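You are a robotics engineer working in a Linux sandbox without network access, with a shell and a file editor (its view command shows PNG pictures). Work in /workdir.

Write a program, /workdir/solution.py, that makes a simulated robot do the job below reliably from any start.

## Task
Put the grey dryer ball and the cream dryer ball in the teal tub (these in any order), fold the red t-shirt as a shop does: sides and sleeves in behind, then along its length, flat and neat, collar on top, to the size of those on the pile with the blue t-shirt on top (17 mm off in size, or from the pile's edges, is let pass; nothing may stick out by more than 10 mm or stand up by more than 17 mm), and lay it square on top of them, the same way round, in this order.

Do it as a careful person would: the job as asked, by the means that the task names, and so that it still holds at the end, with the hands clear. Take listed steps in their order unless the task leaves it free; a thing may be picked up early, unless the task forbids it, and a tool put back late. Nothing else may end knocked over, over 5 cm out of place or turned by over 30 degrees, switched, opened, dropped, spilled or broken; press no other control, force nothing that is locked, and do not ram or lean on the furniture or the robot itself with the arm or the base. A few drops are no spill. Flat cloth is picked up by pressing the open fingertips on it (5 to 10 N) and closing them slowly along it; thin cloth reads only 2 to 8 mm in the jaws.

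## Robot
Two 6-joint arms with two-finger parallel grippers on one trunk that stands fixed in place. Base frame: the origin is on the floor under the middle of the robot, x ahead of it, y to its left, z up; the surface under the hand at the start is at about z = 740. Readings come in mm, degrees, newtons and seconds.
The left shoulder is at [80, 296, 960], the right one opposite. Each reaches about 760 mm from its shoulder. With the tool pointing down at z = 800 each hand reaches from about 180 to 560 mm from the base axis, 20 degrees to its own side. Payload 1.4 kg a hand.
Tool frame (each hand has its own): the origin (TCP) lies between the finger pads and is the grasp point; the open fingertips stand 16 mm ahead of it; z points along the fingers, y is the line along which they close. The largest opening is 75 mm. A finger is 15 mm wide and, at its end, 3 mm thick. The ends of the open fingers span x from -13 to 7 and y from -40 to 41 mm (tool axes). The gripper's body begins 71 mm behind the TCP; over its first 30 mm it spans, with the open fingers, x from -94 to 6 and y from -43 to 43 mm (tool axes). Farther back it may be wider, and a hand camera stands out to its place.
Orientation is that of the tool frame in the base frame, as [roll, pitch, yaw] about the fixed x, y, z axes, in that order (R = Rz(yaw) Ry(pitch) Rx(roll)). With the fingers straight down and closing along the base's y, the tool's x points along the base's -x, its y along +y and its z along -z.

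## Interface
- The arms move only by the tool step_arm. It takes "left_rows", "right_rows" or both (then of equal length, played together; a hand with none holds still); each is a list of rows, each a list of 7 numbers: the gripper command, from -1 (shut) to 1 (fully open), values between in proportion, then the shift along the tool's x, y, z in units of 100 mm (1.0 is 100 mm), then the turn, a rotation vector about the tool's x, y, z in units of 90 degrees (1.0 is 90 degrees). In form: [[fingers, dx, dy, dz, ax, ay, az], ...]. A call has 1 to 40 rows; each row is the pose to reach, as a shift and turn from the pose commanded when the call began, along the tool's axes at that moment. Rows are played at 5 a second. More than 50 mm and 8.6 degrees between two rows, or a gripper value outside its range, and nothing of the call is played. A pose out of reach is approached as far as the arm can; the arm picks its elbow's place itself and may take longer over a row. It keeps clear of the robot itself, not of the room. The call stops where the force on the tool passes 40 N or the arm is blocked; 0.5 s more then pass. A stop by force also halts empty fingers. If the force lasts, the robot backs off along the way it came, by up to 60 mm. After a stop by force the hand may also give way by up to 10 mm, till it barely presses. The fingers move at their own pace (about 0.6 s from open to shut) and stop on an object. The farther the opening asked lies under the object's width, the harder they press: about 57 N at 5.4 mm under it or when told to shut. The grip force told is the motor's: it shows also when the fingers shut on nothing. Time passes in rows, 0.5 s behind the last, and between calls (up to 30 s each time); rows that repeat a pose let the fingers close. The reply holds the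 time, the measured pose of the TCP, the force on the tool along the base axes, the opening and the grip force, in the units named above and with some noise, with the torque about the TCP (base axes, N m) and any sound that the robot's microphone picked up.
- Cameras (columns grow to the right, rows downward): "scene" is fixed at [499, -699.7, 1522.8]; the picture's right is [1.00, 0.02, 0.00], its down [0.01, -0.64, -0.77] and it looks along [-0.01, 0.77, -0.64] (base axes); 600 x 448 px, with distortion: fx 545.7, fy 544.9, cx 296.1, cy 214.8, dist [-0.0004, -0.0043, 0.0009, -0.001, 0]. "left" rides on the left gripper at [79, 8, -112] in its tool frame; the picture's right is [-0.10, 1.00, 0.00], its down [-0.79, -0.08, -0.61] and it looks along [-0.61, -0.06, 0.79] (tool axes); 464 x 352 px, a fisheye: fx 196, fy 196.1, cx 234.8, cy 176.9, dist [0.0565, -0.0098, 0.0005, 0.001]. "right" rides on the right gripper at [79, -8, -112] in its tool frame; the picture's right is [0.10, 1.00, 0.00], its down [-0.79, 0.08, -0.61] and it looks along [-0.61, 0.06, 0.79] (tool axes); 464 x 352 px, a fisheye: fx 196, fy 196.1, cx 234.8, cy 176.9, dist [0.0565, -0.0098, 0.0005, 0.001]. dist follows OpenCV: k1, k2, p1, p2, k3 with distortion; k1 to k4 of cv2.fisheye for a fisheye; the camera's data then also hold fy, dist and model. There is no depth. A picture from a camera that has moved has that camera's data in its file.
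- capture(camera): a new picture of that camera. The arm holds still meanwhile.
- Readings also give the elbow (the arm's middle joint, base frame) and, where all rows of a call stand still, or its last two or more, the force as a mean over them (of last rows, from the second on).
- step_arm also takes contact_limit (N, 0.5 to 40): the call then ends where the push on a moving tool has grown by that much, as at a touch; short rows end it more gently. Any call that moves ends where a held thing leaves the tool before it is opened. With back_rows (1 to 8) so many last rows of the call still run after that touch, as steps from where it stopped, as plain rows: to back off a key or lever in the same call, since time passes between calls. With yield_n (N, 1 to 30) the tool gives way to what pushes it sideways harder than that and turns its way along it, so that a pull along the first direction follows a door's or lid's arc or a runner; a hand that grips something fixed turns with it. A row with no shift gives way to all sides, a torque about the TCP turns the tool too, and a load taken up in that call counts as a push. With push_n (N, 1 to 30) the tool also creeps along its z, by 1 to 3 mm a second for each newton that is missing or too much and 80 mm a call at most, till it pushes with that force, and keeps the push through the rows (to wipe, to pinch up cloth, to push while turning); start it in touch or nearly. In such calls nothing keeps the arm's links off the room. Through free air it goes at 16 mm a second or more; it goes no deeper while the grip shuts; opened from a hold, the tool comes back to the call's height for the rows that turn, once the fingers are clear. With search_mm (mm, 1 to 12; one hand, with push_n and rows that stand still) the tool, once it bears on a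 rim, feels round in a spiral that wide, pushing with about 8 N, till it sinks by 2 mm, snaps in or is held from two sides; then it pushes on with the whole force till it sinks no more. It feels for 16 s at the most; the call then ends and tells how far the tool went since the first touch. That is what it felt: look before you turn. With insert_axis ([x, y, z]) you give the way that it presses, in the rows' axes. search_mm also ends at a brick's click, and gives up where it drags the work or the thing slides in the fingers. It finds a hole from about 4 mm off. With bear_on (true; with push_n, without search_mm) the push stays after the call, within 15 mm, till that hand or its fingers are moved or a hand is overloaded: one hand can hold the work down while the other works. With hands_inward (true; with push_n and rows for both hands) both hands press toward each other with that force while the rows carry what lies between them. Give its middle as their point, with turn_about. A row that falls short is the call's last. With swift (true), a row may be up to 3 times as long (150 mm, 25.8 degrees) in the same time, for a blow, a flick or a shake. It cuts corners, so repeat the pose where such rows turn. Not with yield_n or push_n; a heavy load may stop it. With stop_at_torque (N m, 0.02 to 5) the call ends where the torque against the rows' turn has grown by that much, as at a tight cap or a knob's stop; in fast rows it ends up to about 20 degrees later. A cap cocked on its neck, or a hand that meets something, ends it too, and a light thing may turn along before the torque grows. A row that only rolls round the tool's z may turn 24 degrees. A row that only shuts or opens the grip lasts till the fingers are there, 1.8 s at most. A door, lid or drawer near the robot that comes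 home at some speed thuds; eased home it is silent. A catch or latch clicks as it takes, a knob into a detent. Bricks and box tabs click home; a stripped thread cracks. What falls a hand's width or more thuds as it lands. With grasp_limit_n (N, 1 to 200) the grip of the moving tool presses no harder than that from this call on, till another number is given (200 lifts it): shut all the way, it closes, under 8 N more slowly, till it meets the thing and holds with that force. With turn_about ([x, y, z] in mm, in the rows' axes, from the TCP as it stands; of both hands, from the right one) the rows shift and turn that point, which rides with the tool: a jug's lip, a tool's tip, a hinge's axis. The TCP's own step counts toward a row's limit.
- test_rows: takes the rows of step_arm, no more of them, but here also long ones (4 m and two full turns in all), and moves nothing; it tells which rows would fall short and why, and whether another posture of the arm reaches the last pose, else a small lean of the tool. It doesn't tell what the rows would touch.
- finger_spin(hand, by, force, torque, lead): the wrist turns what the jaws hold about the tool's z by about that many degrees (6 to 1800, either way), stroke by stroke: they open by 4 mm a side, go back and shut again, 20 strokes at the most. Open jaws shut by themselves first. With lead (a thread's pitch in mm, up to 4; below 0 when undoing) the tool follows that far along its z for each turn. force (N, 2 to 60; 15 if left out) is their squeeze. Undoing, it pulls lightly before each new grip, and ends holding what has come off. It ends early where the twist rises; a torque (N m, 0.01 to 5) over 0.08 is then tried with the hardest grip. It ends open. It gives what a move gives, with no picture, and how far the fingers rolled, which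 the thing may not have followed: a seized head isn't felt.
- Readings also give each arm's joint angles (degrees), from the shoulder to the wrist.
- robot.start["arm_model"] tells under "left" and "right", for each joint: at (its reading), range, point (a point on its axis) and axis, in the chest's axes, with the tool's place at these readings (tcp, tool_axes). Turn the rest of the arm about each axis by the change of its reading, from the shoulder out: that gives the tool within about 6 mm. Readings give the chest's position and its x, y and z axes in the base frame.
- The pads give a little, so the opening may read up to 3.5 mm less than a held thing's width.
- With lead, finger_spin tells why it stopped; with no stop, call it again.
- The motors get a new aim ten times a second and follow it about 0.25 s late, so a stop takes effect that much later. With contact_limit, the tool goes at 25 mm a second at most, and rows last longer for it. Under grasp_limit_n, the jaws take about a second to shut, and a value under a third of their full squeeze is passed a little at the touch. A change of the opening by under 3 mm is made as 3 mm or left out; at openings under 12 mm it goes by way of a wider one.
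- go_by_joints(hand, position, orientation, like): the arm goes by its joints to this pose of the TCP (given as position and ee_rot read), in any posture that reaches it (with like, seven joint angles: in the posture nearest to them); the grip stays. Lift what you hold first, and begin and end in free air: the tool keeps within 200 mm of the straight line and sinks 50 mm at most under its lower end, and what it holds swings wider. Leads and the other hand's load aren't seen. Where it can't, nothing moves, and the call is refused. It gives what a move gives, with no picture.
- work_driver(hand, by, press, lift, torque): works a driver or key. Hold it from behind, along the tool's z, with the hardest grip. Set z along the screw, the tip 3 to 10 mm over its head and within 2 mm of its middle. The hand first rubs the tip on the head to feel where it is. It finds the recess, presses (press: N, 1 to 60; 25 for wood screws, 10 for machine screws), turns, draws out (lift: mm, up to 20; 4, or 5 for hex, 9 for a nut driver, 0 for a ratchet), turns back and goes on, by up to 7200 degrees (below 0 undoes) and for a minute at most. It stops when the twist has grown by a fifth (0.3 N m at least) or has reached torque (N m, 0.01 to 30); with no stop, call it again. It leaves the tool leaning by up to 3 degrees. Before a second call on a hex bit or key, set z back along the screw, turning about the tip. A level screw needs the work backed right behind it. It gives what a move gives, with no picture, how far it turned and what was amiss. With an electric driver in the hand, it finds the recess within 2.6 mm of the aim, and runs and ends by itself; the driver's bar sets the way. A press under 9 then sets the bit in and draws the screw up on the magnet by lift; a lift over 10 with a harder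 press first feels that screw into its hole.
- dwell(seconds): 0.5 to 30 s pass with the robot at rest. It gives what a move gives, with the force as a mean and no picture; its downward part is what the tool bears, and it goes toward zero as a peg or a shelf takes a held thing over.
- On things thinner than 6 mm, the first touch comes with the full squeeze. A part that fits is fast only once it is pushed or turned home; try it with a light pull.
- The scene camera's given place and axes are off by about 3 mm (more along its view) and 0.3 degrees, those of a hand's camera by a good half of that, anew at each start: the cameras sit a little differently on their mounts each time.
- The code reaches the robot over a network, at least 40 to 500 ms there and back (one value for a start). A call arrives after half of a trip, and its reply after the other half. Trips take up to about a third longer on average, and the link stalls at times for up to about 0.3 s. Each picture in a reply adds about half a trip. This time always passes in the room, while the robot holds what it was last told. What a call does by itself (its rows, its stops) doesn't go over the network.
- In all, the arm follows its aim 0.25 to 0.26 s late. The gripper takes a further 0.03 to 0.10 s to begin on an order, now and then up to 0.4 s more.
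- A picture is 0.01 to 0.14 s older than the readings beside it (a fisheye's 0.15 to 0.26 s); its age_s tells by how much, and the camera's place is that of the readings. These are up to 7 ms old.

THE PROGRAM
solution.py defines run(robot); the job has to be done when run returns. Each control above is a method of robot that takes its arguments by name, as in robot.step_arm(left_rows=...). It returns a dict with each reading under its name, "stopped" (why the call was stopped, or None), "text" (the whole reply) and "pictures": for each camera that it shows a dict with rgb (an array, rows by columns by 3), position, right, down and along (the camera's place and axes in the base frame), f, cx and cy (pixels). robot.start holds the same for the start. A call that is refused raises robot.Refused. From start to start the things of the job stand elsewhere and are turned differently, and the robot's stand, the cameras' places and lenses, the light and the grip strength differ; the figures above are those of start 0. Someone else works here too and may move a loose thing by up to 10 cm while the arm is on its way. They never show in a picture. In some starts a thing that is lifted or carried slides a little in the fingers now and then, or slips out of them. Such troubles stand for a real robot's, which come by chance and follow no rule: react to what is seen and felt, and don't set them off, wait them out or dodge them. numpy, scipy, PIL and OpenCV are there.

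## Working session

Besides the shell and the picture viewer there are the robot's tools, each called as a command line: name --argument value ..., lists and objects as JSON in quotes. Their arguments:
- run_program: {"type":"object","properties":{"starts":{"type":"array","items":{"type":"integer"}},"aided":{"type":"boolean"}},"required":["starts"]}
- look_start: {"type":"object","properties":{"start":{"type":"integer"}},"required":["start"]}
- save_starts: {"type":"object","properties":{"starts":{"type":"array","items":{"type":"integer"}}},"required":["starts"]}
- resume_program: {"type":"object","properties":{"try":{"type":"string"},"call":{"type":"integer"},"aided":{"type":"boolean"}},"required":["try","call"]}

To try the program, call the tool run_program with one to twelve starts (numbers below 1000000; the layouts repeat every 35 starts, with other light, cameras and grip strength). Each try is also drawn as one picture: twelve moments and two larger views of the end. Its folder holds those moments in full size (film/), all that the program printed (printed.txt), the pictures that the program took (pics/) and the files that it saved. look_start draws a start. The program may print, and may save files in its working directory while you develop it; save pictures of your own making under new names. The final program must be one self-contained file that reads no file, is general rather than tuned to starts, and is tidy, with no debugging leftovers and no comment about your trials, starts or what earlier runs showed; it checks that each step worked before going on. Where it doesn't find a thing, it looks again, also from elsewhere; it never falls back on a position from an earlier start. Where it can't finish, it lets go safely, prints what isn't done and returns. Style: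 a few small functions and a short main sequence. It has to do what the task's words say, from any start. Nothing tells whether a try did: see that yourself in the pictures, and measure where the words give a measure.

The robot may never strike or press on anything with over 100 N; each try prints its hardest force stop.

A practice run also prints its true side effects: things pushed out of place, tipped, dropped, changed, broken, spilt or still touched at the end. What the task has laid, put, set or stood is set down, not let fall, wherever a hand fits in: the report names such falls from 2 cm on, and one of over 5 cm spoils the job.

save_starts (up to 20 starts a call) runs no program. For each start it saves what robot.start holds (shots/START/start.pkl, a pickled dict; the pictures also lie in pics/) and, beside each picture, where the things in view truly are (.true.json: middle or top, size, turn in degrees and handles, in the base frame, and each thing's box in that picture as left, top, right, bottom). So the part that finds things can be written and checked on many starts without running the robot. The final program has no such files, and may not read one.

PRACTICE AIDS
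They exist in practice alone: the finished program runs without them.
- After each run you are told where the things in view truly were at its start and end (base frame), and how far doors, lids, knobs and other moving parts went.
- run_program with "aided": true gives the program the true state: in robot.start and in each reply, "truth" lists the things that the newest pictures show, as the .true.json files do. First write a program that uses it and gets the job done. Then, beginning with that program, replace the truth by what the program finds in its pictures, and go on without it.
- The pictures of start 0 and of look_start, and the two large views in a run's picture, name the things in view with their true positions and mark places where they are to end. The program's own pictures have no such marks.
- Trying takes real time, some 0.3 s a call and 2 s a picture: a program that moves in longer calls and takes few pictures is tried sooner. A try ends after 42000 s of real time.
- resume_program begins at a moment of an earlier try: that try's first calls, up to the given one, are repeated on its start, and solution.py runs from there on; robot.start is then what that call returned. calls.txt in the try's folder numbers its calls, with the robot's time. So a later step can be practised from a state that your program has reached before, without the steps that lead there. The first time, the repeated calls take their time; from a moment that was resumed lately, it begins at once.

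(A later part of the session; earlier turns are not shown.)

run_program --starts '[350,351,352,353,354,355,356,357,358,359,360,361]'

```text
start 350: the program ran to its end; ended at 439 s after 200 calls; force stops 0; side effects: none; picture: runs/021_start350/film.png
truly, at the start (base frame, mm): grey dryer ball middle [389.0, 312.0, 764.0], turned -107.0 degrees; teal tub top [520.0, 430.0, 744.0], turned -90.0 degrees; cream dryer ball middle [704.0, -203.0, 764.0], turned -145.0 degrees; red t-shirt middle [506.0, 80.0, 742.0], its own corners (two of the hem, then the upper outer ends) [[274.0, -87.0, 742.0], [275.0, 246.0, 742.0], [621.0, 332.0, 743.0], [621.0, -173.0, 743.0]], the middle of its top edge [709.0, 80.0, 742.0], 100% lying open; folded blue t-shirt middle [383.0, -317.0, 771.0], turned -87.0 degrees; folded yellow t-shirt middle [383.0, -313.0, 750.0], turned -89.0 degrees; teal tub middle [520.0, 430.0, 762.0], turned -90.0 degrees
truly, at the end (base frame, mm): grey dryer ball middle [563.0, 429.0, 768.0], turned -110.0 degrees; teal tub top [520.0, 430.0, 744.0], turned -90.0 degrees; cream dryer ball middle [476.0, 426.0, 769.0], turned -70.0 degrees; red t-shirt middle [379.0, -316.0, 793.0], its own corners (two of the hem, then the upper outer ends) [[439.0, -285.0, 791.0], [444.0, -319.0, 790.0], [405.0, -302.0, 793.0], [441.0, -362.0, 797.0]], the middle of its top edge [503.0, -320.0, 778.0], 29% lying open; folded blue t-shirt middle [383.0, -317.0, 771.0], turned -87.0 degrees; folded yellow t-shirt middle [383.0, -313.0, 750.0], turned -89.0 degrees; teal tub middle [520.0, 430.0, 762.0], turned -90.0 degrees

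start 351: the program ran to its end; ended at 440 s after 212 calls; force stops 0; side effects: none; picture: runs/021_start351/film.png
truly, at the start (base frame, mm): grey dryer ball middle [312.0, 242.0, 764.0], turned -113.0 degrees; teal tub top [420.0, 380.0, 744.0], turned -90.0 degrees; cream dryer ball middle [564.0, -354.0, 764.0], turned 56.0 degrees; red t-shirt middle [406.0, 30.0, 742.0], its own corners (two of the hem, then the upper outer ends) [[174.0, -137.0, 742.0], [175.0, 196.0, 742.0], [521.0, 282.0, 743.0], [521.0, -223.0, 743.0]], the middle of its top edge [609.0, 30.0, 742.0], 100% lying open; folded blue t-shirt middle [288.0, -333.0, 771.0], turned -89.0 degrees; folded yellow t-shirt middle [286.0, -330.0, 750.0], turned -91.0 degrees; teal tub middle [420.0, 380.0, 762.0], turned -90.0 degrees
truly, at the end (base frame, mm): grey dryer ball middle [467.0, 379.0, 768.0], turned -101.0 degrees; cream dryer ball middle [375.0, 380.0, 768.0], turned 141.0 degrees; red t-shirt middle [281.0, -327.0, 793.0], its own corners (two of the hem, then the upper outer ends) [[343.0, -296.0, 791.0], [346.0, -335.0, 789.0], [299.0, -337.0, 790.0], [334.0, -362.0, 798.0]], the middle of its top edge [407.0, -323.0, 780.0], 30% lying open; folded blue t-shirt middle [288.0, -333.0, 771.0], turned -89.0 degrees; folded yellow t-shirt middle [286.0, -330.0, 750.0], turned -91.0 degrees; teal tub middle [420.0, 380.0, 762.0], turned -90.0 degrees

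start 352: the program ran to its end; ended at 458 s after 187 calls; force stops 0; side effects: none; picture: runs/021_start352/film.png
truly, at the start (base frame, mm): grey dryer ball middle [357.0, 220.0, 764.0], turned -102.0 degrees; teal tub top [420.0, 330.0, 744.0], turned -90.0 degrees; cream dryer ball middle [499.0, -374.0, 764.0], turned -101.0 degrees; red t-shirt middle [406.0, -20.0, 742.0], its own corners (two of the hem, then the upper outer ends) [[175.0, -187.0, 742.0], [175.0, 146.0, 742.0], [521.0, 232.0, 743.0], [521.0, -272.0, 743.0]], the middle of its top edge [609.0, -20.0, 742.0], 100% lying open; folded blue t-shirt middle [287.0, -370.0, 771.0], turned -90.0 degrees; folded yellow t-shirt middle [285.0, -367.0, 750.0], turned -92.0 degrees; teal tub middle [420.0, 330.0, 762.0], turned -90.0 degrees
truly, at the end (base frame, mm): grey dryer ball middle [467.0, 330.0, 768.0], turned -38.0 degrees; teal tub top [420.0, 330.0, 744.0], turned -90.0 degrees; cream dryer ball middle [373.0, 332.0, 768.0], turned -14.0 degrees; red t-shirt middle [281.0, -372.0, 793.0], its own corners (two of the hem, then the upper outer ends) [[347.0, -340.0, 790.0], [354.0, -380.0, 790.0], [334.0, -327.0, 805.0], [271.0, -358.0, 789.0]], the middle of its top edge [402.0, -378.0, 783.0], 29% lying open; folded blue t-shirt middle [286.0, -370.0, 771.0], turned -90.0 degrees; folded yellow t-shirt middle [285.0, -367.0, 750.0], turned -92.0 degrees; teal tub middle [420.0, 330.0, 762.0], turned -90.0 degrees

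start 353: the program ran to its end; ended at 409 s after 185 calls; force stops 0; side effects: none; picture: runs/021_start353/film.png
truly, at the start (base frame, mm): grey dryer ball middle [413.0, 252.0, 764.0], turned -108.0 degrees; teal tub top [520.0, 380.0, 744.0], turned -90.0 degrees; cream dryer ball middle [617.0, -267.0, 764.0], turned -96.0 degrees; red t-shirt middle [506.0, 30.0, 742.0], its own corners (two of the hem, then the upper outer ends) [[275.0, -137.0, 742.0], [275.0, 196.0, 742.0], [621.0, 282.0, 743.0], [621.0, -222.0, 743.0]], the middle of its top edge [709.0, 30.0, 742.0], 100% lying open; folded blue t-shirt middle [386.0, -367.0, 771.0], turned -87.0 degrees; folded yellow t-shirt middle [385.0, -362.0, 750.0], turned -89.0 degrees; teal tub middle [520.0, 380.0, 762.0], turned -90.0 degrees
truly, at the end (base frame, mm): grey dryer ball middle [565.0, 379.0, 768.0], turned -101.0 degrees; teal tub top [520.0, 380.0, 744.0], turned -90.0 degrees; cream dryer ball middle [470.0, 373.0, 769.0], turned -18.0 degrees; red t-shirt middle [380.0, -367.0, 793.0], its own corners (two of the hem, then the upper outer ends) [[449.0, -345.0, 792.0], [442.0, -378.0, 790.0], [394.0, -348.0, 789.0], [436.0, -418.0, 799.0]], the middle of its top edge [503.0, -369.0, 781.0], 29% lying open; folded blue t-shirt middle [385.0, -367.0, 771.0], turned -87.0 degrees; folded yellow t-shirt middle [385.0, -362.0, 750.0], turned -89.0 degrees; teal tub middle [520.0, 380.0, 762.0], turned -90.0 degrees

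start 354: the program ran to its end; ended at 404 s after 186 calls; force stops 0; side effects: none; picture: runs/021_start354/film.png
truly, at the start (base frame, mm): grey dryer ball middle [224.0, 248.0, 764.0], turned -76.0 degrees; teal tub top [420.0, 380.0, 744.0], turned -90.0 degrees; cream dryer ball middle [461.0, -359.0, 764.0], turned -99.0 degrees; red t-shirt middle [406.0, 30.0, 742.0], its own corners (two of the hem, then the upper outer ends) [[174.0, -137.0, 742.0], [175.0, 196.0, 742.0], [521.0, 282.0, 743.0], [521.0, -223.0, 743.0]], the middle of its top edge [609.0, 30.0, 742.0], 100% lying open; folded blue t-shirt middle [279.0, -367.0, 771.0], turned -88.0 degrees; folded yellow t-shirt middle [278.0, -364.0, 750.0], turned -91.0 degrees; teal tub middle [420.0, 380.0, 762.0], turned -90.0 degrees
truly, at the end (base frame, mm): grey dryer ball middle [370.0, 378.0, 770.0], turned -59.0 degrees; teal tub top [420.0, 380.0, 744.0], turned -90.0 degrees; cream dryer ball middle [457.0, 381.0, 768.0], turned -10.0 degrees; red t-shirt middle [279.0, -366.0, 793.0], its own corners (two of the hem, then the upper outer ends) [[349.0, -338.0, 791.0], [355.0, -377.0, 790.0], [332.0, -321.0, 793.0], [328.0, -420.0, 796.0]], the middle of its top edge [398.0, -359.0, 776.0], 28% lying open; folded blue t-shirt middle [279.0, -367.0, 771.0], turned -88.0 degrees; folded yellow t-shirt middle [278.0, -364.0, 750.0], turned -91.0 degrees; teal tub middle [420.0, 380.0, 762.0], turned -90.0 degrees

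start 355: the program ran to its end; ended at 423 s after 187 calls; force stops 0; side effects: wr tee is still touched; picture: runs/021_start355/film.png
truly, at the start (base frame, mm): grey dryer ball middle [385.0, 298.0, 764.0], turned -102.0 degrees; teal tub top [420.0, 430.0, 744.0], turned -90.0 degrees; cream dryer ball middle [494.0, -268.0, 764.0], turned -87.0 degrees; red t-shirt middle [406.0, 80.0, 742.0], its own corners (two of the hem, then the upper outer ends) [[174.0, -87.0, 742.0], [175.0, 246.0, 742.0], [521.0, 332.0, 743.0], [521.0, -173.0, 743.0]], the middle of its top edge [609.0, 80.0, 742.0], 100% lying open; teal tub middle [420.0, 430.0, 762.0], turned -90.0 degrees; folded blue t-shirt middle [287.0, -266.0, 771.0], turned -87.0 degrees; folded yellow t-shirt middle [287.0, -261.0, 750.0], turned -89.0 degrees
truly, at the end (base frame, mm): grey dryer ball middle [378.0, 430.0, 768.0], turned -128.0 degrees; cream dryer ball middle [469.0, 431.0, 768.0], turned -13.0 degrees; red t-shirt middle [277.0, -261.0, 793.0], its own corners (two of the hem, then the upper outer ends) [[331.0, -231.0, 791.0], [341.0, -271.0, 789.0], [293.0, -278.0, 789.0], [337.0, -290.0, 801.0]], the middle of its top edge [403.0, -257.0, 782.0], 30% lying open; teal tub middle [420.0, 430.0, 762.0], turned -90.0 degrees; folded blue t-shirt middle [287.0, -266.0, 771.0], turned -87.0 degrees; folded yellow t-shirt middle [287.0, -261.0, 750.0], turned -89.0 degrees

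start 356: the program ran to its end; ended at 432 s after 187 calls; force stops 0; side effects: none; picture: runs/021_start356/film.png
truly, at the start (base frame, mm): grey dryer ball middle [321.0, 271.0, 764.0], turned -123.0 degrees; teal tub top [470.0, 380.0, 744.0], turned -90.0 degrees; cream dryer ball middle [573.0, -299.0, 764.0], turned 51.0 degrees; red t-shirt middle [456.0, 30.0, 742.0], its own corners (two of the hem, then the upper outer ends) [[224.0, -137.0, 742.0], [225.0, 196.0, 742.0], [571.0, 282.0, 743.0], [571.0, -223.0, 743.0]], the middle of its top edge [659.0, 30.0, 742.0], 100% lying open; folded blue t-shirt middle [336.0, -343.0, 771.0], turned -86.0 degrees; folded yellow t-shirt middle [337.0, -338.0, 750.0], turned -89.0 degrees; teal tub middle [470.0, 380.0, 762.0], turned -90.0 degrees
truly, at the end (base frame, mm): grey dryer ball middle [514.0, 384.0, 768.0], turned -118.0 degrees; cream dryer ball middle [423.0, 381.0, 768.0], turned 128.0 degrees; red t-shirt middle [333.0, -341.0, 793.0], its own corners (two of the hem, then the upper outer ends) [[399.0, -311.0, 791.0], [408.0, -352.0, 790.0], [373.0, -304.0, 790.0], [393.0, -374.0, 796.0]], the middle of its top edge [453.0, -339.0, 780.0], 30% lying open; folded blue t-shirt middle [335.0, -343.0, 771.0], turned -86.0 degrees; folded yellow t-shirt middle [337.0, -338.0, 750.0], turned -89.0 degrees; teal tub middle [470.0, 380.0, 762.0], turned -90.0 degrees

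start 357: the program ran to its end; ended at 465 s after 194 calls; force stops 0; side effects: none; picture: runs/021_start357/film.png
truly, at the start (base frame, mm): grey dryer ball middle [384.0, 302.0, 764.0], turned -61.0 degrees; teal tub top [470.0, 430.0, 744.0], turned -90.0 degrees; cream dryer ball middle [579.0, -287.0, 764.0], turned 124.0 degrees; red t-shirt middle [456.0, 80.0, 742.0], its own corners (two of the hem, then the upper outer ends) [[224.0, -87.0, 742.0], [225.0, 246.0, 742.0], [571.0, 332.0, 743.0], [571.0, -173.0, 743.0]], the middle of its top edge [659.0, 80.0, 742.0], 100% lying open; folded blue t-shirt middle [334.0, -280.0, 771.0], turned -91.0 degrees; folded yellow t-shirt middle [333.0, -278.0, 750.0], turned -93.0 degrees; teal tub middle [470.0, 430.0, 762.0], turned -90.0 degrees
truly, at the end (base frame, mm): grey dryer ball middle [520.0, 429.0, 770.0], turned -64.0 degrees; teal tub top [470.0, 430.0, 744.0], turned -90.0 degrees; cream dryer ball middle [424.0, 430.0, 768.0], turned -158.0 degrees; red t-shirt middle [329.0, -278.0, 792.0], its own corners (two of the hem, then the upper outer ends) [[396.0, -251.0, 791.0], [403.0, -297.0, 790.0], [355.0, -272.0, 786.0], [376.0, -322.0, 795.0]], the middle of its top edge [446.0, -275.0, 769.0], 29% lying open; folded blue t-shirt middle [325.0, -280.0, 771.0], turned -90.0 degrees; folded yellow t-shirt middle [332.0, -278.0, 750.0], turned -93.0 degrees; teal tub middle [470.0, 430.0, 762.0], turned -90.0 degrees

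start 358: the program ran to its end; ended at 404 s after 185 calls; force stops 0; side effects: none; picture: runs/021_start358/film.png
truly, at the start (base frame, mm): grey dryer ball middle [370.0, 246.0, 764.0], turned -102.0 degrees; teal tub top [420.0, 380.0, 744.0], turned -90.0 degrees; cream dryer ball middle [502.0, -294.0, 764.0], turned -56.0 degrees; red t-shirt middle [406.0, 30.0, 742.0], its own corners (two of the hem, then the upper outer ends) [[174.0, -137.0, 742.0], [175.0, 196.0, 742.0], [521.0, 282.0, 743.0], [521.0, -223.0, 743.0]], the middle of its top edge [609.0, 30.0, 742.0], 100% lying open; folded blue t-shirt middle [279.0, -341.0, 771.0], turned -89.0 degrees; folded yellow t-shirt middle [277.0, -338.0, 750.0], turned -92.0 degrees; teal tub middle [420.0, 380.0, 762.0], turned -90.0 degrees
truly, at the end (base frame, mm): grey dryer ball middle [452.0, 384.0, 768.0], turned -91.0 degrees; cream dryer ball middle [377.0, 382.0, 768.0], turned 23.0 degrees; red t-shirt middle [276.0, -341.0, 793.0], its own corners (two of the hem, then the upper outer ends) [[333.0, -312.0, 791.0], [339.0, -346.0, 791.0], [336.0, -292.0, 793.0], [337.0, -393.0, 798.0]], the middle of its top edge [398.0, -336.0, 776.0], 29% lying open; folded blue t-shirt middle [278.0, -341.0, 771.0], turned -89.0 degrees; folded yellow t-shirt middle [277.0, -338.0, 750.0], turned -92.0 degrees; teal tub middle [420.0, 380.0, 762.0], turned -90.0 degrees

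start 359: the program ran to its end; ended at 416 s after 187 calls; force stops 0; side effects: none; picture: runs/021_start359/film.png
truly, at the start (base frame, mm): grey dryer ball middle [416.0, 258.0, 764.0], turned -88.0 degrees; teal tub top [470.0, 380.0, 744.0], turned -90.0 degrees; cream dryer ball middle [620.0, -266.0, 764.0], turned -116.0 degrees; red t-shirt middle [456.0, 30.0, 742.0], its own corners (two of the hem, then the upper outer ends) [[224.0, -137.0, 742.0], [225.0, 196.0, 742.0], [571.0, 282.0, 743.0], [571.0, -223.0, 743.0]], the middle of its top edge [659.0, 30.0, 742.0], 100% lying open; folded blue t-shirt middle [338.0, -333.0, 771.0], turned -89.0 degrees; folded yellow t-shirt middle [336.0, -330.0, 750.0], turned -91.0 degrees; teal tub middle [470.0, 380.0, 762.0], turned -90.0 degrees
truly, at the end (base frame, mm): grey dryer ball middle [520.0, 381.0, 768.0], turned -34.0 degrees; teal tub top [470.0, 380.0, 744.0], turned -90.0 degrees; cream dryer ball middle [429.0, 383.0, 769.0], turned -27.0 degrees; red t-shirt middle [334.0, -331.0, 792.0], its own corners (two of the hem, then the upper outer ends) [[395.0, -307.0, 790.0], [399.0, -346.0, 790.0], [402.0, -304.0, 790.0], [390.0, -366.0, 797.0]], the middle of its top edge [457.0, -337.0, 779.0], 30% lying open; folded blue t-shirt middle [337.0, -333.0, 771.0], turned -89.0 degrees; folded yellow t-shirt middle [336.0, -330.0, 750.0], turned -91.0 degrees; teal tub middle [470.0, 380.0, 762.0], turned -90.0 degrees

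start 360: the program ran to its end; ended at 433 s after 191 calls; force stops 0; side effects: none; picture: runs/021_start360/film.png
truly, at the start (base frame, mm): grey dryer ball middle [291.0, 190.0, 764.0], turned -70.0 degrees; teal tub top [470.0, 330.0, 744.0], turned -90.0 degrees; cream dryer ball middle [651.0, -343.0, 764.0], turned -11.0 degrees; red t-shirt middle [456.0, -20.0, 742.0], its own corners (two of the hem, then the upper outer ends) [[224.0, -187.0, 742.0], [225.0, 146.0, 742.0], [571.0, 232.0, 743.0], [571.0, -273.0, 743.0]], the middle of its top edge [659.0, -20.0, 742.0], 100% lying open; folded blue t-shirt middle [335.0, -366.0, 771.0], turned -86.0 degrees; folded yellow t-shirt middle [336.0, -360.0, 750.0], turned -88.0 degrees; teal tub middle [470.0, 330.0, 762.0], turned -90.0 degrees
truly, at the end (base frame, mm): grey dryer ball middle [510.0, 329.0, 768.0], turned -46.0 degrees; cream dryer ball middle [427.0, 331.0, 769.0], turned 65.0 degrees; red t-shirt middle [335.0, -366.0, 792.0], its own corners (two of the hem, then the upper outer ends) [[396.0, -342.0, 790.0], [401.0, -375.0, 790.0], [385.0, -319.0, 797.0], [398.0, -398.0, 792.0]], the middle of its top edge [452.0, -373.0, 769.0], 29% lying open; folded blue t-shirt middle [330.0, -366.0, 771.0], turned -86.0 degrees; folded yellow t-shirt middle [336.0, -360.0, 750.0], turned -88.0 degrees; teal tub middle [470.0, 330.0, 762.0], turned -90.0 degrees

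start 361: the program ran to its end; ended at 431 s after 185 calls; force stops 0; side effects: none; picture: runs/021_start361/film.png
truly, at the start (base frame, mm): grey dryer ball middle [289.0, 163.0, 764.0], turned -82.0 degrees; teal tub top [420.0, 280.0, 744.0], turned -90.0 degrees; cream dryer ball middle [520.0, -376.0, 764.0], turned 58.0 degrees; red t-shirt middle [406.0, -70.0, 742.0], its own corners (two of the hem, then the upper outer ends) [[174.0, -237.0, 742.0], [175.0, 96.0, 742.0], [521.0, 182.0, 743.0], [521.0, -323.0, 743.0]], the middle of its top edge [609.0, -70.0, 742.0], 100% lying open; teal tub middle [420.0, 280.0, 762.0], turned -90.0 degrees; folded blue t-shirt middle [280.0, -444.0, 771.0], turned -88.0 degrees; folded yellow t-shirt middle [279.0, -440.0, 750.0], turned -90.0 degrees
truly, at the end (base frame, mm): grey dryer ball middle [465.0, 281.0, 768.0], turned -54.0 degrees; teal tub top [419.0, 280.0, 744.0], turned -90.0 degrees; cream dryer ball middle [368.0, 281.0, 770.0], turned 146.0 degrees; red t-shirt middle [277.0, -443.0, 793.0], its own corners (two of the hem, then the upper outer ends) [[346.0, -423.0, 791.0], [352.0, -462.0, 791.0], [322.0, -404.0, 797.0], [291.0, -453.0, 786.0]], the middle of its top edge [398.0, -446.0, 781.0], 30% lying open; folded blue t-shirt middle [280.0, -444.0, 771.0], turned -88.0 degrees; folded yellow t-shirt middle [279.0, -440.0, 750.0], turned -90.0 degrees; teal tub middle [419.0, 280.0, 762.0], turned -90.0 degrees
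```

```bash
cd /workdir; cp -r src src_021; cat tmp/s5.py; cat tmp/side.py; for s in 350 351 352 353 354 355 356 357 358 359 360 361; do echo "== $s"; cat runs/021_start$s/printed.txt; grep -E "TROUBLE|TEXT|OUT OF|OFF|held|packet|nudge" runs/021_start$s/log.txt | cut -c1-200 | tail -22; done
```

```text
"""Per start (no truth): strip before the length fold, packet on the table, packet on the pile."""
import sys, re, numpy as np
sys.path.insert(0,'/workdir/dev')
from vw import *
run, starts = sys.argv[1], sys.argv[2].split(',')
def vec(s): return np.array([float(v) for v in s.split()])
ims=[]
for s in starts:
    P = pics(f'{run}_start{s}'); row=[]; L = open(f'/workdir/runs/{run}_start{s}/log.txt').read()
    cl = [vec(m) for m in re.findall(r'cloth \[([^\]]*)\]', L)]; pk = [vec(m) for m in re.findall(r'packet \[([^\]]*)\]', L)]
    pile = [vec(m) for m in re.findall(r'PILE \[([^\]]*)\]', L)]
    c=[p for p in P if p['tag']=='find_shirt']
    if c: row.append(top(c[-1],G['place'](cl[-1],[225,0]),255,125,746,0.6,f"{s}"))
    c=list(zip([p for p in P if p['tag']=='measure_packet'], pk))
    for p, f in c[:1]+c[1:][-1:]:
        on = p['stage'] in ('draw', 'square'); polys = [G['place'](pile[-1], G['oblong'](229,189)[:, :2])] if on else []
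        row.append(top(p,G['place'](f,[110,0]),153,135,800 if on else 758,1.0,f"{p['stage']}",polys=polys))
    if row: ims.append(np.hstack([r[:305] for r in row]))
sheet(ims,2)
import sys; sys.path.insert(0,'/workdir/dev')
from vw import *
ims=[]
for s in sys.argv[2].split(','):
    P=pics(f'{sys.argv[1]}_start{s}')
    p=[p for p in P if p['tag']=='lay_on_pile'][-1]
    p['rgb']=p['whole'].astype(np.float32)/160
    b=[t for n,t in p['truth'].items() if 'blue' in n][0]; c=np.array(b['centre'])
    us=np.arange(150,-150,-0.5)[::-1]; zs=np.arange(850,730,-0.5)
    g=np.stack(np.broadcast_arrays(c[0]+us[None,:], c[1]+60, zs[:,None]),-1)
    im=np.clip(G['sample'](p,g)*260,0,255).astype(np.uint8).copy()
    for z in (782,803,820): cv2.line(im,(0,int((850-z)*2)),(25,int((850-z)*2)),(0,255,0),1); cv2.line(im,(575,int((850-z)*2)),(600,int((850-z)*2)),(0,255,0),1)
    cv2.putText(im,f"{s} top {shirt(p)['top_z']} cam {p['position'].round()}",(3,15),0,0.5,(255,0,0),1)
    ims.append(im)
sheet(ims,2)
== 350
  held {'left': array([407.3, -74.7]), 'right': array([406.6,  73.2])}
  pic 55 right measure_packet length
  packet [421.8   8.6   2.1] [223.9 182.5] tips [ -2.1 234.6 -94.7  93.5]
  pic 56 right measure_packet behind
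  packet [422.3   6.9   2.7] [223.6 181.4] tips [ -1.7 234.5 -93.9  93.6]
  OFF [-82.9 318.8  -1.8]
  pic 58 right measure_packet behind
  packet [ 541.5 -304.3    5.6] [217.8 181.6] tips [ -1.7 228.5 -94.2  92.7]
  OFF [12.   5.3  1.1]
  held {'right': array([29.1,  6.1])}
  pic 63 right measure_packet draw
  packet [ 269.9 -327.5    3.2] [221.1 181. ] tips [ -1.9 227.9 -94.8  97.3]
  OFF [-3.2 -1.2 -1.2]
[421.6|4085] nudge/play r at [ 313.4 -382.7  788.6] err [ 0.5 -2.5 -1.4] rot [-0.1  0.2  0.2] F [ 2.9 -0.8  8.2] w 39.8
  nudge [ 313.  -380.2  790. ] [0. 0. 0.] 0
[423.2|4163] nudge/play r at [ 313.2 -380.9  859.5] err [-0.3  1.7 -0.5] rot [ 0.3 -0.1  0.3] F [-3.3  0.9 -1.6] w 39.8
[426.6|4219] nudge/play r at [ 303.4 -272.6  789.2] err [-3.4 -2.3 -0.8] rot [-0.1  0.6  0. ] F [-0.1 -0.9 10.5] w 39.8
  nudge [ 306.8 -270.3  790. ] [0. 0. 0.] 0
[428.2|4277] nudge/play r at [ 304.3 -272.6  862.3] err [ 0.9 -0.   2.3] rot [ 0.2 -0.3  0. ] F [-1.3 -0.7 -1. ] w 39.8
  pic 66 right measure_packet square
  packet [ 268.3 -327.6    3.3] [222.6 180.3] tips [ -2.  229.4 -95.3  97.1]
  OFF [-4.8 -1.  -1.1]
== 351
  packet [ 168.7 -339.8    4.2] [223.2 191.3] tips [ -2.6 230.5 -97.3  99.8]
  OFF [-8.2  6.4  1.6]
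[413.9|4573] nudge/play r at [ 292.4 -330.7  789.5] err [-0.9 -0.  -0.5] rot [ 0.   0.3 -0.1] F [ 0.7 -1.5  8.6] w 75.0
  nudge [ 293.4 -330.7  790. ] [12.5 -9.5  0. ] -1.6167444484808584
[414.9|4607] nudge/play r at [ 293.2 -332.5  790.1] err [-12.7   7.6   0.1] rot [1.8 2.5 0.4] F [-5.6  2.2  9.1] w 74.8
[415.9|4640] nudge/play r at [ 294.7 -333.6  791.2] err [-23.   14.2   1.2] rot [3.4 4.4 1.4] F [-5.8  4.1  9. ] w 74.8
[416.9|4673] nudge/play r at [ 296.  -334.5  792.1] err [-31.9  19.8   2.1] rot [4.5 6.2 1.9] F [-7.  4. 10.] w 74.5
[417.9|4706] nudge/play r at [ 299.3 -336.8  792.4] err [-37.6  23.2   2.4] rot [5.2 7.1 2.2] F [-6.9  4.8  9.4] w 74.5
[419.5|4745] nudge/play r at [ 298.3 -334.9  860.4] err [-0.9  1.9  0.4] rot [ 0.6 -0.   0. ] F [-0.2  0.3 -2.7] w 75.0
  pic 61 right measure_packet square
  packet [ 169.5 -340.9    4.1] [223.1 190.6] tips [ -3.  230.8 -97.4  99.4]
  OFF [-7.5  5.2  1.6]
[423.7|4776] nudge/play r at [ 293.1 -332.4  790. ] err [-1.1 -0.6 -0. ] rot [ 0.   0.4 -0.1] F [ 1.  -0.5  9.4] w 75.0
  nudge [ 294.2 -331.9  790. ] [11.9 -8.   0. ] -1.5717915587150344
[424.7|4802] nudge/play r at [ 293.9 -333.9  790.5] err [-12.2   6.    0.5] rot [1.6 2.6 0.6] F [-3.4  0.2  7.9] w 74.8
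[425.7|4831] nudge/play r at [ 294.9 -335.   791.3] err [-22.2  11.5   1.3] rot [2.8 4.1 1.3] F [-5.5  2.4  8.9] w 74.8
[426.7|4858] nudge/play r at [ 296.5 -335.5  792. ] err [-30.7  16.5   2. ] rot [3.7 5.7 1.7] F [-6.   2.6  9.1] w 74.5
[427.7|4885] nudge/play r at [ 298.1 -336.3  792.5] err [-37.5  20.7   2.5] rot [4.7 7.  2.1] F [-5.7  3.4 10.6] w 74.5
[429.3|4913] nudge/play r at [ 298.5 -334.9  860. ] err [0.3 1.4 0. ] rot [ 0.3  0.  -0.1] F [-1.  -0.9 -2.2] w 75.0
  pic 62 right measure_packet square
  packet [ 170.5 -340.7    4.2] [222.9 190.4] tips [ -4.  230.3 -97.1  99.5]
  OFF [-6.5  5.5  1.7]
== 352
  held {'left': array([409. , -74.1]), 'right': array([405.6,  70.3])}
  pic 48 right measure_packet length
  packet [415.4  29.3  -2.3] [217.8 190.6] tips [ -3.2 227.9 -96.5  97.2]
  pic 49 right measure_packet behind
  packet [415.1  28.6  -2.1] [217.7 190.6] tips [ -3.3 227.5 -96.5  97.3]
  OFF [ -8.3 390.6  -3.6]
  pic 51 right measure_packet behind
  packet [ 434.5 -368.3    2.5] [217.7 191. ] tips [ -1.9 228.7 -97.   98.3]
  OFF [1. 3. 1.]
  held {'right': array([28.1,  5.9])}
  pic 56 right measure_packet draw
  packet [ 175.1 -380.1    1.9] [218.  187.4] tips [ -5.3 226.8 -99.4  99.1]
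  OFF [-1.3 -3.3  0.5]
[438.6|4304] nudge/play r at [ 220.2 -436.5  798.4] err [ 3.3 -2.7  8.4] rot [-0.2 -0.5  0.3] F [ 1.7 -1.6 15. ] w 39.5
  nudge [ 216.9 -433.8  790. ] [0. 0. 0.] 0
[440.4|4362] nudge/play r at [ 221.1 -436.3  860.9] err [0.9 0.1 0.9] rot [ 0.1 -0.2  0.3] F [-0.4  1.2 -2.7] w 40.0
[444.5|4408] nudge/play r at [ 215.6 -323.5  798.4] err [2.3 0.3 8.4] rot [ 0.5 -0.2  0.3] F [ 1.8 -1.8 16.2] w 39.5
  nudge [ 213.2 -323.8  790. ] [0. 0. 0.] 0
[446.2|4461] nudge/play r at [ 215.4 -323.1  860.1] err [-0.2  0.4  0.1] rot [ 0.4 -0.2  0.2] F [ 2.2  0.2 -2.5] w 40.0
  pic 59 right measure_packet square
  packet [ 175.  -379.4    1.5] [217.5 187.2] tips [ -6.6 225.6 -98.6  99.7]
  OFF [-1.4 -3.4  0.1]
== 353
  held {'left': array([408.2, -76.5]), 'right': array([407.2,  72. ])}
  pic 48 right measure_packet length
  packet [418.7 -24.5   1.2] [218.4 187.1] tips [ -2.1 231.8 -95.6  95. ]
  pic 49 right measure_packet behind
  packet [418.9 -24.4   1.3] [218.1 187.1] tips [ -2.  230.9 -95.1  95.5]
  OFF [-89.6 337.9  -3.4]
  pic 51 right measure_packet behind
  packet [ 545.1 -356.8    4.7] [210.4 184.8] tips [ -3.3 221.8 -94.9  94.5]
  OFF [ 9.9  2.9 -0.2]
  held {'right': array([28.2,  6. ])}
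  pic 56 right measure_packet draw
  packet [ 280.2 -380.1    3.1] [216.5 182.2] tips [ -3.7 226.6 -93.4  93.5]
  OFF [-2.3 -0.7 -1.8]
[391.8|3978] nudge/play r at [ 322.8 -433.9  791.4] err [-0.4 -1.1  1.4] rot [-0.   0.3  0.5] F [ 1.9 -1.1  8.8] w 40.2
  nudge [ 323.2 -432.9  790. ] [0. 0. 0.] 0
[393.4|4065] nudge/play r at [ 322.4 -433.5  860.5] err [-0.4  0.5  0.5] rot [ 0.  -0.1  0.4] F [ 0.5 -0.8 -2.7] w 39.9
[396.7|4121] nudge/play r at [ 315.4 -322.   791.2] err [-1.8  1.   1.2] rot [ 0.3  0.3 -0.1] F [-0.6 -0.2  9.9] w 40.2
  nudge [ 317.2 -323.   790. ] [0. 0. 0.] 0
[398.3|4193] nudge/play r at [ 315.8 -320.9  860.7] err [0.4 1.1 0.7] rot [ 0.3 -0.1 -0.2] F [-0.6 -0.2 -2. ] w 39.9
  pic 59 right measure_packet square
  packet [ 275.3 -380.1    2.3] [220.5 181.1] tips [ -2.3 229.6 -93.8  93.5]
  OFF [-7.2 -1.8 -2.5]
== 354
  held {'left': array([408.8, -74.2]), 'right': array([407.6,  74.5])}
  pic 48 right measure_packet length
  packet [422.6 -12.8   1.8] [220.5 188.3] tips [ -3.9 232.5 -96.8  95.3]
  pic 49 right measure_packet behind
  packet [422.2 -14.3   2.1] [219.8 187. ] tips [ -3.8 231.3 -95.6  95.6]
  OFF [ 12.6 351.7  -0.3]
  pic 51 right measure_packet behind
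  packet [ 436.6 -356.5    3. ] [221.2 185.5] tips [ -3.3 234.  -98.3  96.5]
  OFF [12.5 11.8  0.6]
  held {'right': array([28.8,  6.6])}
  pic 56 right measure_packet draw
  packet [ 169.8 -379.2    2.4] [214.9 183.9] tips [ -2.6 223.3 -96.4  95.7]
  OFF [ 1.7 -1.1  0. ]
[386.7|3928] nudge/play r at [ 215.4 -435.1  796.2] err [ 3.3 -2.6  6.2] rot [-0.3 -0.9  0.2] F [-1.  -0.5 13.5] w 39.2
  nudge [ 212.  -432.5  790. ] [0. 0. 0.] 0
[388.2|4007] nudge/play r at [ 215.6 -434.9  860.9] err [0.3 0.2 0.9] rot [ 0.2 -0.5  0.3] F [ 0.4  0.5 -1.8] w 39.6
[391.9|4069] nudge/play r at [ 209.3 -321.9  797.3] err [1.8 0.7 7.3] rot [ 0.5 -0.4  0.1] F [-0.7 -1.  15.3] w 39.2
  nudge [ 207.5 -322.6  790. ] [0. 0. 0.] 0
[393.4|4145] nudge/play r at [ 209.  -320.8  861. ] err [-0.2  1.1  1. ] rot [ 0.6 -0.6  0.1] F [-0.4 -0.9 -2.2] w 39.6
  pic 59 right measure_packet square
  packet [ 169.6 -379.3    2.6] [214.5 184.4] tips [ -3.2 223.  -96.   96.2]
  OFF [ 1.5 -0.8  0.2]
== 355
  held {'left': array([406.9, -74.4]), 'right': array([407.5,  74.6])}
  pic 49 right measure_packet length
  packet [420.1  49.7  -5.1] [225.  192.5] tips [ -2.1 235.7 -97.9  98.4]
  pic 50 right measure_packet behind
  packet [419.6  49.4  -4.9] [223.7 191.7] tips [ -2.1 234.6 -97.4  98.1]
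  OFF [  7.8 284.8  -9.3]
  pic 52 right measure_packet behind
  packet [ 431.8 -251.1    4.5] [225.2 191.6] tips [ -1.7 236.  -97.3  98.2]
  OFF [-2.3  1.2 -0.1]
  held {'right': array([26.8,  6.3])}
  pic 57 right measure_packet draw
  packet [ 170.8 -273.4    6.4] [226.6 188.4] tips [ -3.1 236.6 -95.9  96.4]
  OFF [-3.2  3.7  1.8]
[404.9|4187] nudge/play r at [ 218.1 -325.9  795. ] err [ 1.4 -2.3  5. ] rot [ 0.2 -0.5  0.5] F [-0.3 -1.5 14.7] w 39.7
  nudge [ 216.6 -323.6  790. ] [0. 0. 0.] 0
[406.6|4263] nudge/play r at [ 218.7 -326.5  862.2] err [ 0.7 -0.7  2.2] rot [ 0.4 -0.1  0.3] F [ 0.2  1.9 -3.6] w 40.0
[410.5|4381] nudge/play r at [ 206.5 -215.4  797.4] err [ 2.1 -1.2  7.4] rot [ 0.  -0.1  0.2] F [ 2.6 -2.1 15.9] w 39.4
  nudge [ 204.4 -214.3  790. ] [0. 0. 0.] 0
[412.1|4428] nudge/play r at [ 206.5 -215.2  860.9] err [0.  0.3 0.9] rot [ 0.2  0.2 -0.2] F [ 0.6 -0.9 -3.4] w 40.0
  pic 60 right measure_packet square
  packet [ 169.  -274.1    6.4] [226.6 186.8] tips [ -2.1 236.2 -95.8  96.5]
  OFF [-5.1  3.1  1.8]
== 356
  held {'left': array([405.5, -73. ]), 'right': array([405.7,  71.6])}
  pic 49 right measure_packet length
  packet [417.2   2.7  -2.1] [218.3 195.9] tips [ -2.2 228.6 -99.8  99.5]
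  pic 50 right measure_packet behind
  packet [417.1   2.8  -2.1] [218.4 195.8] tips [ -2.3 228.4 -99.7  99.9]
  OFF [-40.9 331.5  -6.7]
  pic 52 right measure_packet behind
  packet [ 487.3 -336.6    5.7] [217.4 196.4] tips [  -2.4  227.3 -100.6  100.9]
  OFF [2.1 2.4 1. ]
  held {'right': array([31. ,  6.6])}
  pic 57 right measure_packet draw
  packet [ 229.8 -358.1    5.3] [216.8 193. ] tips [  -2.9  223.3 -101.2  100.1]
  OFF [0.9 1.5 0.5]
[412.8|4040] nudge/play r at [ 273.2 -411.4  794.1] err [-1.5 -2.2  4.1] rot [-0.   0.2  0.3] F [-1.4  0.4 11.8] w 39.8
  nudge [ 274.6 -409.2  790. ] [0. 0. 0.] 0
[414.6|4131] nudge/play r at [ 273.4 -409.   859.8] err [ 0.2  2.3 -0.2] rot [ 0.2 -0.2  0.2] F [ 0.1  0.2 -1.6] w 40.0
[418.4|4189] nudge/play r at [ 263.4 -299.6  793.2] err [-1.2  0.   3.2] rot [0.2 0.5 0.1] F [ 0.2 -2.2 14.6] w 40.0
  nudge [ 264.5 -299.6  790. ] [0. 0. 0.] 0
[420.0|4252] nudge/play r at [ 262.2 -297.2  860.5] err [-1.2  2.4  0.5] rot [ 0.4 -0.3  0. ] F [ 1.1 -0.1 -2.2] w 40.0
  pic 60 right measure_packet square
  packet [ 224.4 -359.8    5.2] [221.1 191.5] tips [  -3.6  228.5 -101.5  100.4]
  OFF [-4.6  0.2  0.5]
== 357
  pic 56 right measure_packet draw
  packet [ 219.4 -285.8    2. ] [216.4 187.8] tips [ -3.  224.6 -97.3  95.5]
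  OFF [-5.8  1.3  1.5]
[432.7|4165] nudge/play r at [ 259.9 -339.4  791.5] err [-1.4  0.   1.5] rot [0.2 0.3 0.2] F [-1.6 -0.8 12.7] w 40.0
  nudge [ 261.3 -339.4  790. ] [0. 0. 0.] 0
[434.5|4244] nudge/play r at [ 260.2 -338.4  860.3] err [0.3 1.  0.3] rot [ 0.2 -0.   0.2] F [-0.1  0.1 -1.6] w 40.0
[438.8|4295] nudge/play r at [ 255.6 -230.4  791.5] err [-1.8 -0.9  1.5] rot [-0.1  0.5 -0.2] F [-1.5 -1.4 11.4] w 40.2
  nudge [ 257.5 -229.5  790. ] [0. 0. 0.] 0
[440.6|4355] nudge/play r at [ 256.2 -228.3  861.7] err [0.5 2.1 1.7] rot [ 0.3  0.2 -0.1] F [ 1.5 -1.  -1.4] w 40.0
  pic 59 right measure_packet square
  packet [ 215.4 -286.     1.8] [220.3 186.1] tips [ -1.9 228.4 -96.9  95.9]
  OFF [-9.8  0.9  1.3]
[446.8|4394] nudge/play r at [ 338.5 -283.5  791.6] err [-1.8 -1.6  1.6] rot [-0.3  0.4 -0. ] F [-2.8 -1.   9. ] w 74.9
  nudge [ 340.3 -281.9  790. ] [14.8 -1.8  0. ] -1.3142814338077073
[448.0|4433] nudge/play r at [ 340.3 -283.4  792.9] err [-14.8   0.3   2.9] rot [0.1 2.6 0.5] F [-5.5 -0.4  9.1] w 74.8
[449.2|4478] nudge/play r at [ 343.4 -283.9  793.6] err [-24.7   1.8   3.6] rot [0.4 4.7 0.7] F [-7.3 -0.9 10.5] w 74.5
[450.4|4519] nudge/play r at [ 345.2 -284.4  794.6] err [-32.8   2.7   4.6] rot [0.8 6.3 1. ] F [-7.3  0.2 12. ] w 74.4
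[451.6|4566] nudge/play r at [ 346.5 -284.5  795.5] err [-39.7   3.6   5.5] rot [1.  7.7 1.1] F [-8.1 -0.2 13.1] w 74.4
[453.4|4614] nudge/play r at [ 345.4 -282.2  860.2] err [-1.1  2.3  0.2] rot [ 0.4 -0.1  0.2] F [-0.5 -0.6 -1.8] w 75.0
  pic 60 right measure_packet square
  packet [ 217.4 -286.4    2.4] [218.3 185.2] tips [ -2.3 225.8 -96.7  95.1]
  OFF [-7.8  1.5  1.9]
== 358
  held {'left': array([408.9, -75.2]), 'right': array([409.6,  73.3])}
  pic 48 right measure_packet length
  packet [426.4 -18.4   3.1] [224.6 180.8] tips [ -1.4 235.9 -92.7  92.4]
  pic 49 right measure_packet behind
  packet [425.6 -18.5   3.3] [222.4 179.4] tips [ -1.4 233.  -92.2  91.2]
  OFF [ 10.7 325.8   1.3]
  pic 51 right measure_packet behind
  packet [ 434.8 -338.4    2.1] [223.1 177.1] tips [ -1.5 233.6 -91.   90.6]
  OFF [8.9 4.1 0.1]
  held {'right': array([27.9,  4.8])}
  pic 56 right measure_packet draw
  packet [ 167.5 -353.8    2.6] [218.7 179.2] tips [ -4.7 226.  -92.2  92.8]
  OFF [-0.7 -0.7  0.5]
[386.0|3894] nudge/play r at [ 215.1 -407.5  795.8] err [ 5.2 -0.6  5.8] rot [-0.2 -0.6  0.3] F [-0.5 -1.4 14.4] w 39.4
  nudge [ 209.9 -407.   790. ] [0. 0. 0.] 0
[387.6|3975] nudge/play r at [ 214.7 -407.7  858.9] err [-0.4 -0.1 -1.1] rot [-0.2 -0.  -0. ] F [ 2.5 -1.  -2.1] w 40.0
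[391.2|4038] nudge/play r at [ 209.  -298.8  796.5] err [ 4.  -1.7  6.5] rot [ 0.5 -0.2  0.4] F [-0.1 -0.8 14.5] w 39.4
  nudge [ 205.  -297.1  790. ] [0. 0. 0.] 0
[392.8|4105] nudge/play r at [ 211.9 -299.   859.1] err [ 2.9 -0.2 -0.9] rot [ 0.4 -0.3  0.4] F [ 1.4 -0.7 -2.4] w 40.0
  pic 59 right measure_packet square
  packet [ 168.  -352.8    2.4] [217.7 179.5] tips [ -4.5 225.  -92.7  93.4]
  OFF [-0.1 -0.1  0.3]
== 359
  held {'left': array([407.3, -74.7]), 'right': array([406.9,  73.2])}
  pic 49 right measure_packet length
  packet [415.    7.7   1. ] [223.3 192.5] tips [ -1.6 237.4 -97.8  98.2]
  pic 50 right measure_packet behind
  packet [415.    7.2   1.3] [223.  191.2] tips [ -1.8 237.1 -97.3  99. ]
  OFF [-58.  335.7  -1. ]
  pic 52 right measure_packet behind
  packet [ 496.  -330.9    2.6] [220.3 189.4] tips [ -2.2 233.7 -96.9  99.4]
  OFF [10.1 -2.8  0.3]
  held {'right': array([28.9,  6.2])}
  pic 57 right measure_packet draw
  packet [ 226.8 -338.8    1.8] [221.8 190.8] tips [  -3.2  232.  -102.5  100.8]
  OFF [-0.6 -1.3 -0.5]
[399.0|3993] nudge/play r at [ 267.7 -392.4  792.2] err [-0.8  0.1  2.2] rot [0.  0.3 0.3] F [-1.1  1.5 11.4] w 39.9
  nudge [ 268.5 -392.6  790. ] [0. 0. 0.] 0
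[400.6|4064] nudge/play r at [ 267.1 -390.8  860.4] err [-0.6  1.6  0.4] rot [ 0.1 -0.2  0.3] F [-0.6  1.1 -2.2] w 39.9
[404.1|4119] nudge/play r at [ 263.8 -282.4  792.7] err [-1.3  0.2  2.7] rot [0.1 0.3 0.1] F [-0.2 -1.2 12.5] w 39.9
  nudge [ 265.  -282.6  790. ] [0. 0. 0.] 0
[405.7|4181] nudge/play r at [ 263.5 -281.   861.1] err [-0.3  1.4  1.1] rot [ 0.4 -0.   0.1] F [-2.2 -1.7 -3.1] w 39.9
  pic 60 right measure_packet square
  packet [ 223.4 -339.9    2. ] [224.5 190. ] tips [  -2.5  234.3 -102.2  101.1]
  OFF [-4.  -1.9 -0.3]
== 360
  held {'left': array([408.6, -75.7]), 'right': array([405.7,  73.7])}
  pic 50 right measure_packet length
  packet [419.3  17.9  -1.5] [219.5 191.6] tips [ -1.9 231.2 -98.2  96.8]
  pic 51 right measure_packet behind
  packet [421.4  19.2  -1.3] [220.6 191.8] tips [ -1.8 232.7 -98.4  97.2]
  OFF [-26.4 366.2  -6.4]
  pic 53 right measure_packet behind
  packet [ 487.5 -358.     6. ] [217.7 190.4] tips [ -1.9 229.2 -97.6  97.8]
  OFF [ 6.1 -0.5  0.9]
  held {'right': array([28.6,  5.4])}
  pic 58 right measure_packet draw
  packet [ 226.5 -374.5    2.2] [212.3 189.2] tips [ -1.3 220.1 -97.9  98.3]
  OFF [ 1.9 -1.  -2.9]
[415.9|4160] nudge/play r at [ 267.9 -428.2  791.8] err [-0.7 -0.2  1.8] rot [-0.2  0.2  0.2] F [-1.   0.6 10.8] w 39.9
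  nudge [ 268.6 -427.9  790. ] [0. 0. 0.] 0
[417.5|4228] nudge/play r at [ 267.9 -427.2  860.8] err [-0.   0.9  0.8] rot [ 0.  -0.1  0. ] F [-0.3  0.1 -1.7] w 39.9
[420.8|4278] nudge/play r at [ 262.5 -318.4  792.3] err [-1.9 -0.4  2.3] rot [-0.2  0.5 -0. ] F [-4.3 -1.6 11.3] w 39.9
  nudge [ 264.4 -318.   790. ] [0. 0. 0.] 0
[422.3|4328] nudge/play r at [ 262.5 -318.1  861. ] err [-0.   0.3  1. ] rot [ 0.  -0.1  0.2] F [ 0.3  0.3 -2.4] w 39.9
  pic 61 right measure_packet square
  packet [ 223.6 -376.     2. ] [214.5 187.4] tips [ -2.1 223.1 -97.3  98.2]
  OFF [-1.1 -2.7 -3.1]
== 361
  held {'left': array([407.8, -73.8]), 'right': array([406.4,  73.4])}
  pic 48 right measure_packet length
  packet [418.9  -5.8   3.6] [210.3 196.6] tips [  -2.8  220.9 -101.3  100.6]
  pic 49 right measure_packet behind
  packet [419.3  -5.5   3.6] [209.9 197.8] tips [  -2.9  220.8 -101.6  101. ]
  OFF [ 15.2 436.1   0.6]
  pic 51 right measure_packet behind
  packet [ 433.9 -444.3    4.5] [210.5 196.2] tips [  -3.   222.  -101.5  101.6]
  OFF [ 8.  -0.4  1.6]
  held {'right': array([28.7,  4.6])}
  pic 56 right measure_packet draw
  packet [ 174.1 -452.     1.9] [213.4 194.7] tips [ -3.7 222.6 -99.6 100.4]
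  OFF [ 1.9  0.2 -1. ]
[412.8|4213] nudge/play r at [ 217.4 -508.8  799.2] err [ 1.5 -3.2  9.2] rot [-0.4 -0.7  0. ] F [-0.8  1.3 13.9] w 39.4
  nudge [ 215.9 -505.6  790. ] [0. 0. 0.] 0
[414.4|4292] nudge/play r at [ 218.6 -509.   860. ] err [ 1.2 -0.2  0. ] rot [ 0.3 -0.   0.5] F [ 0.5  0.5 -1.6] w 39.8
[418.3|4339] nudge/play r at [ 214.5 -397.   798.7] err [ 2.3 -1.3  8.7] rot [ 0.3 -0.4  0.2] F [-1.   1.7 17.6] w 39.2
  nudge [ 212.2 -395.7  790. ] [0. 0. 0.] 0
[420.0|4387] nudge/play r at [ 214.3 -397.6  859.7] err [-0.1 -0.6 -0.3] rot [ 0.2 -0.3  0.3] F [-2.4  2.2 -1. ] w 39.8
  pic 59 right measure_packet square
  packet [ 171.  -450.9    1.4] [215.8 193.9] tips [ -1.5 225.2 -99.1 100.3]
  OFF [-1.1  0.5 -1.5]
```

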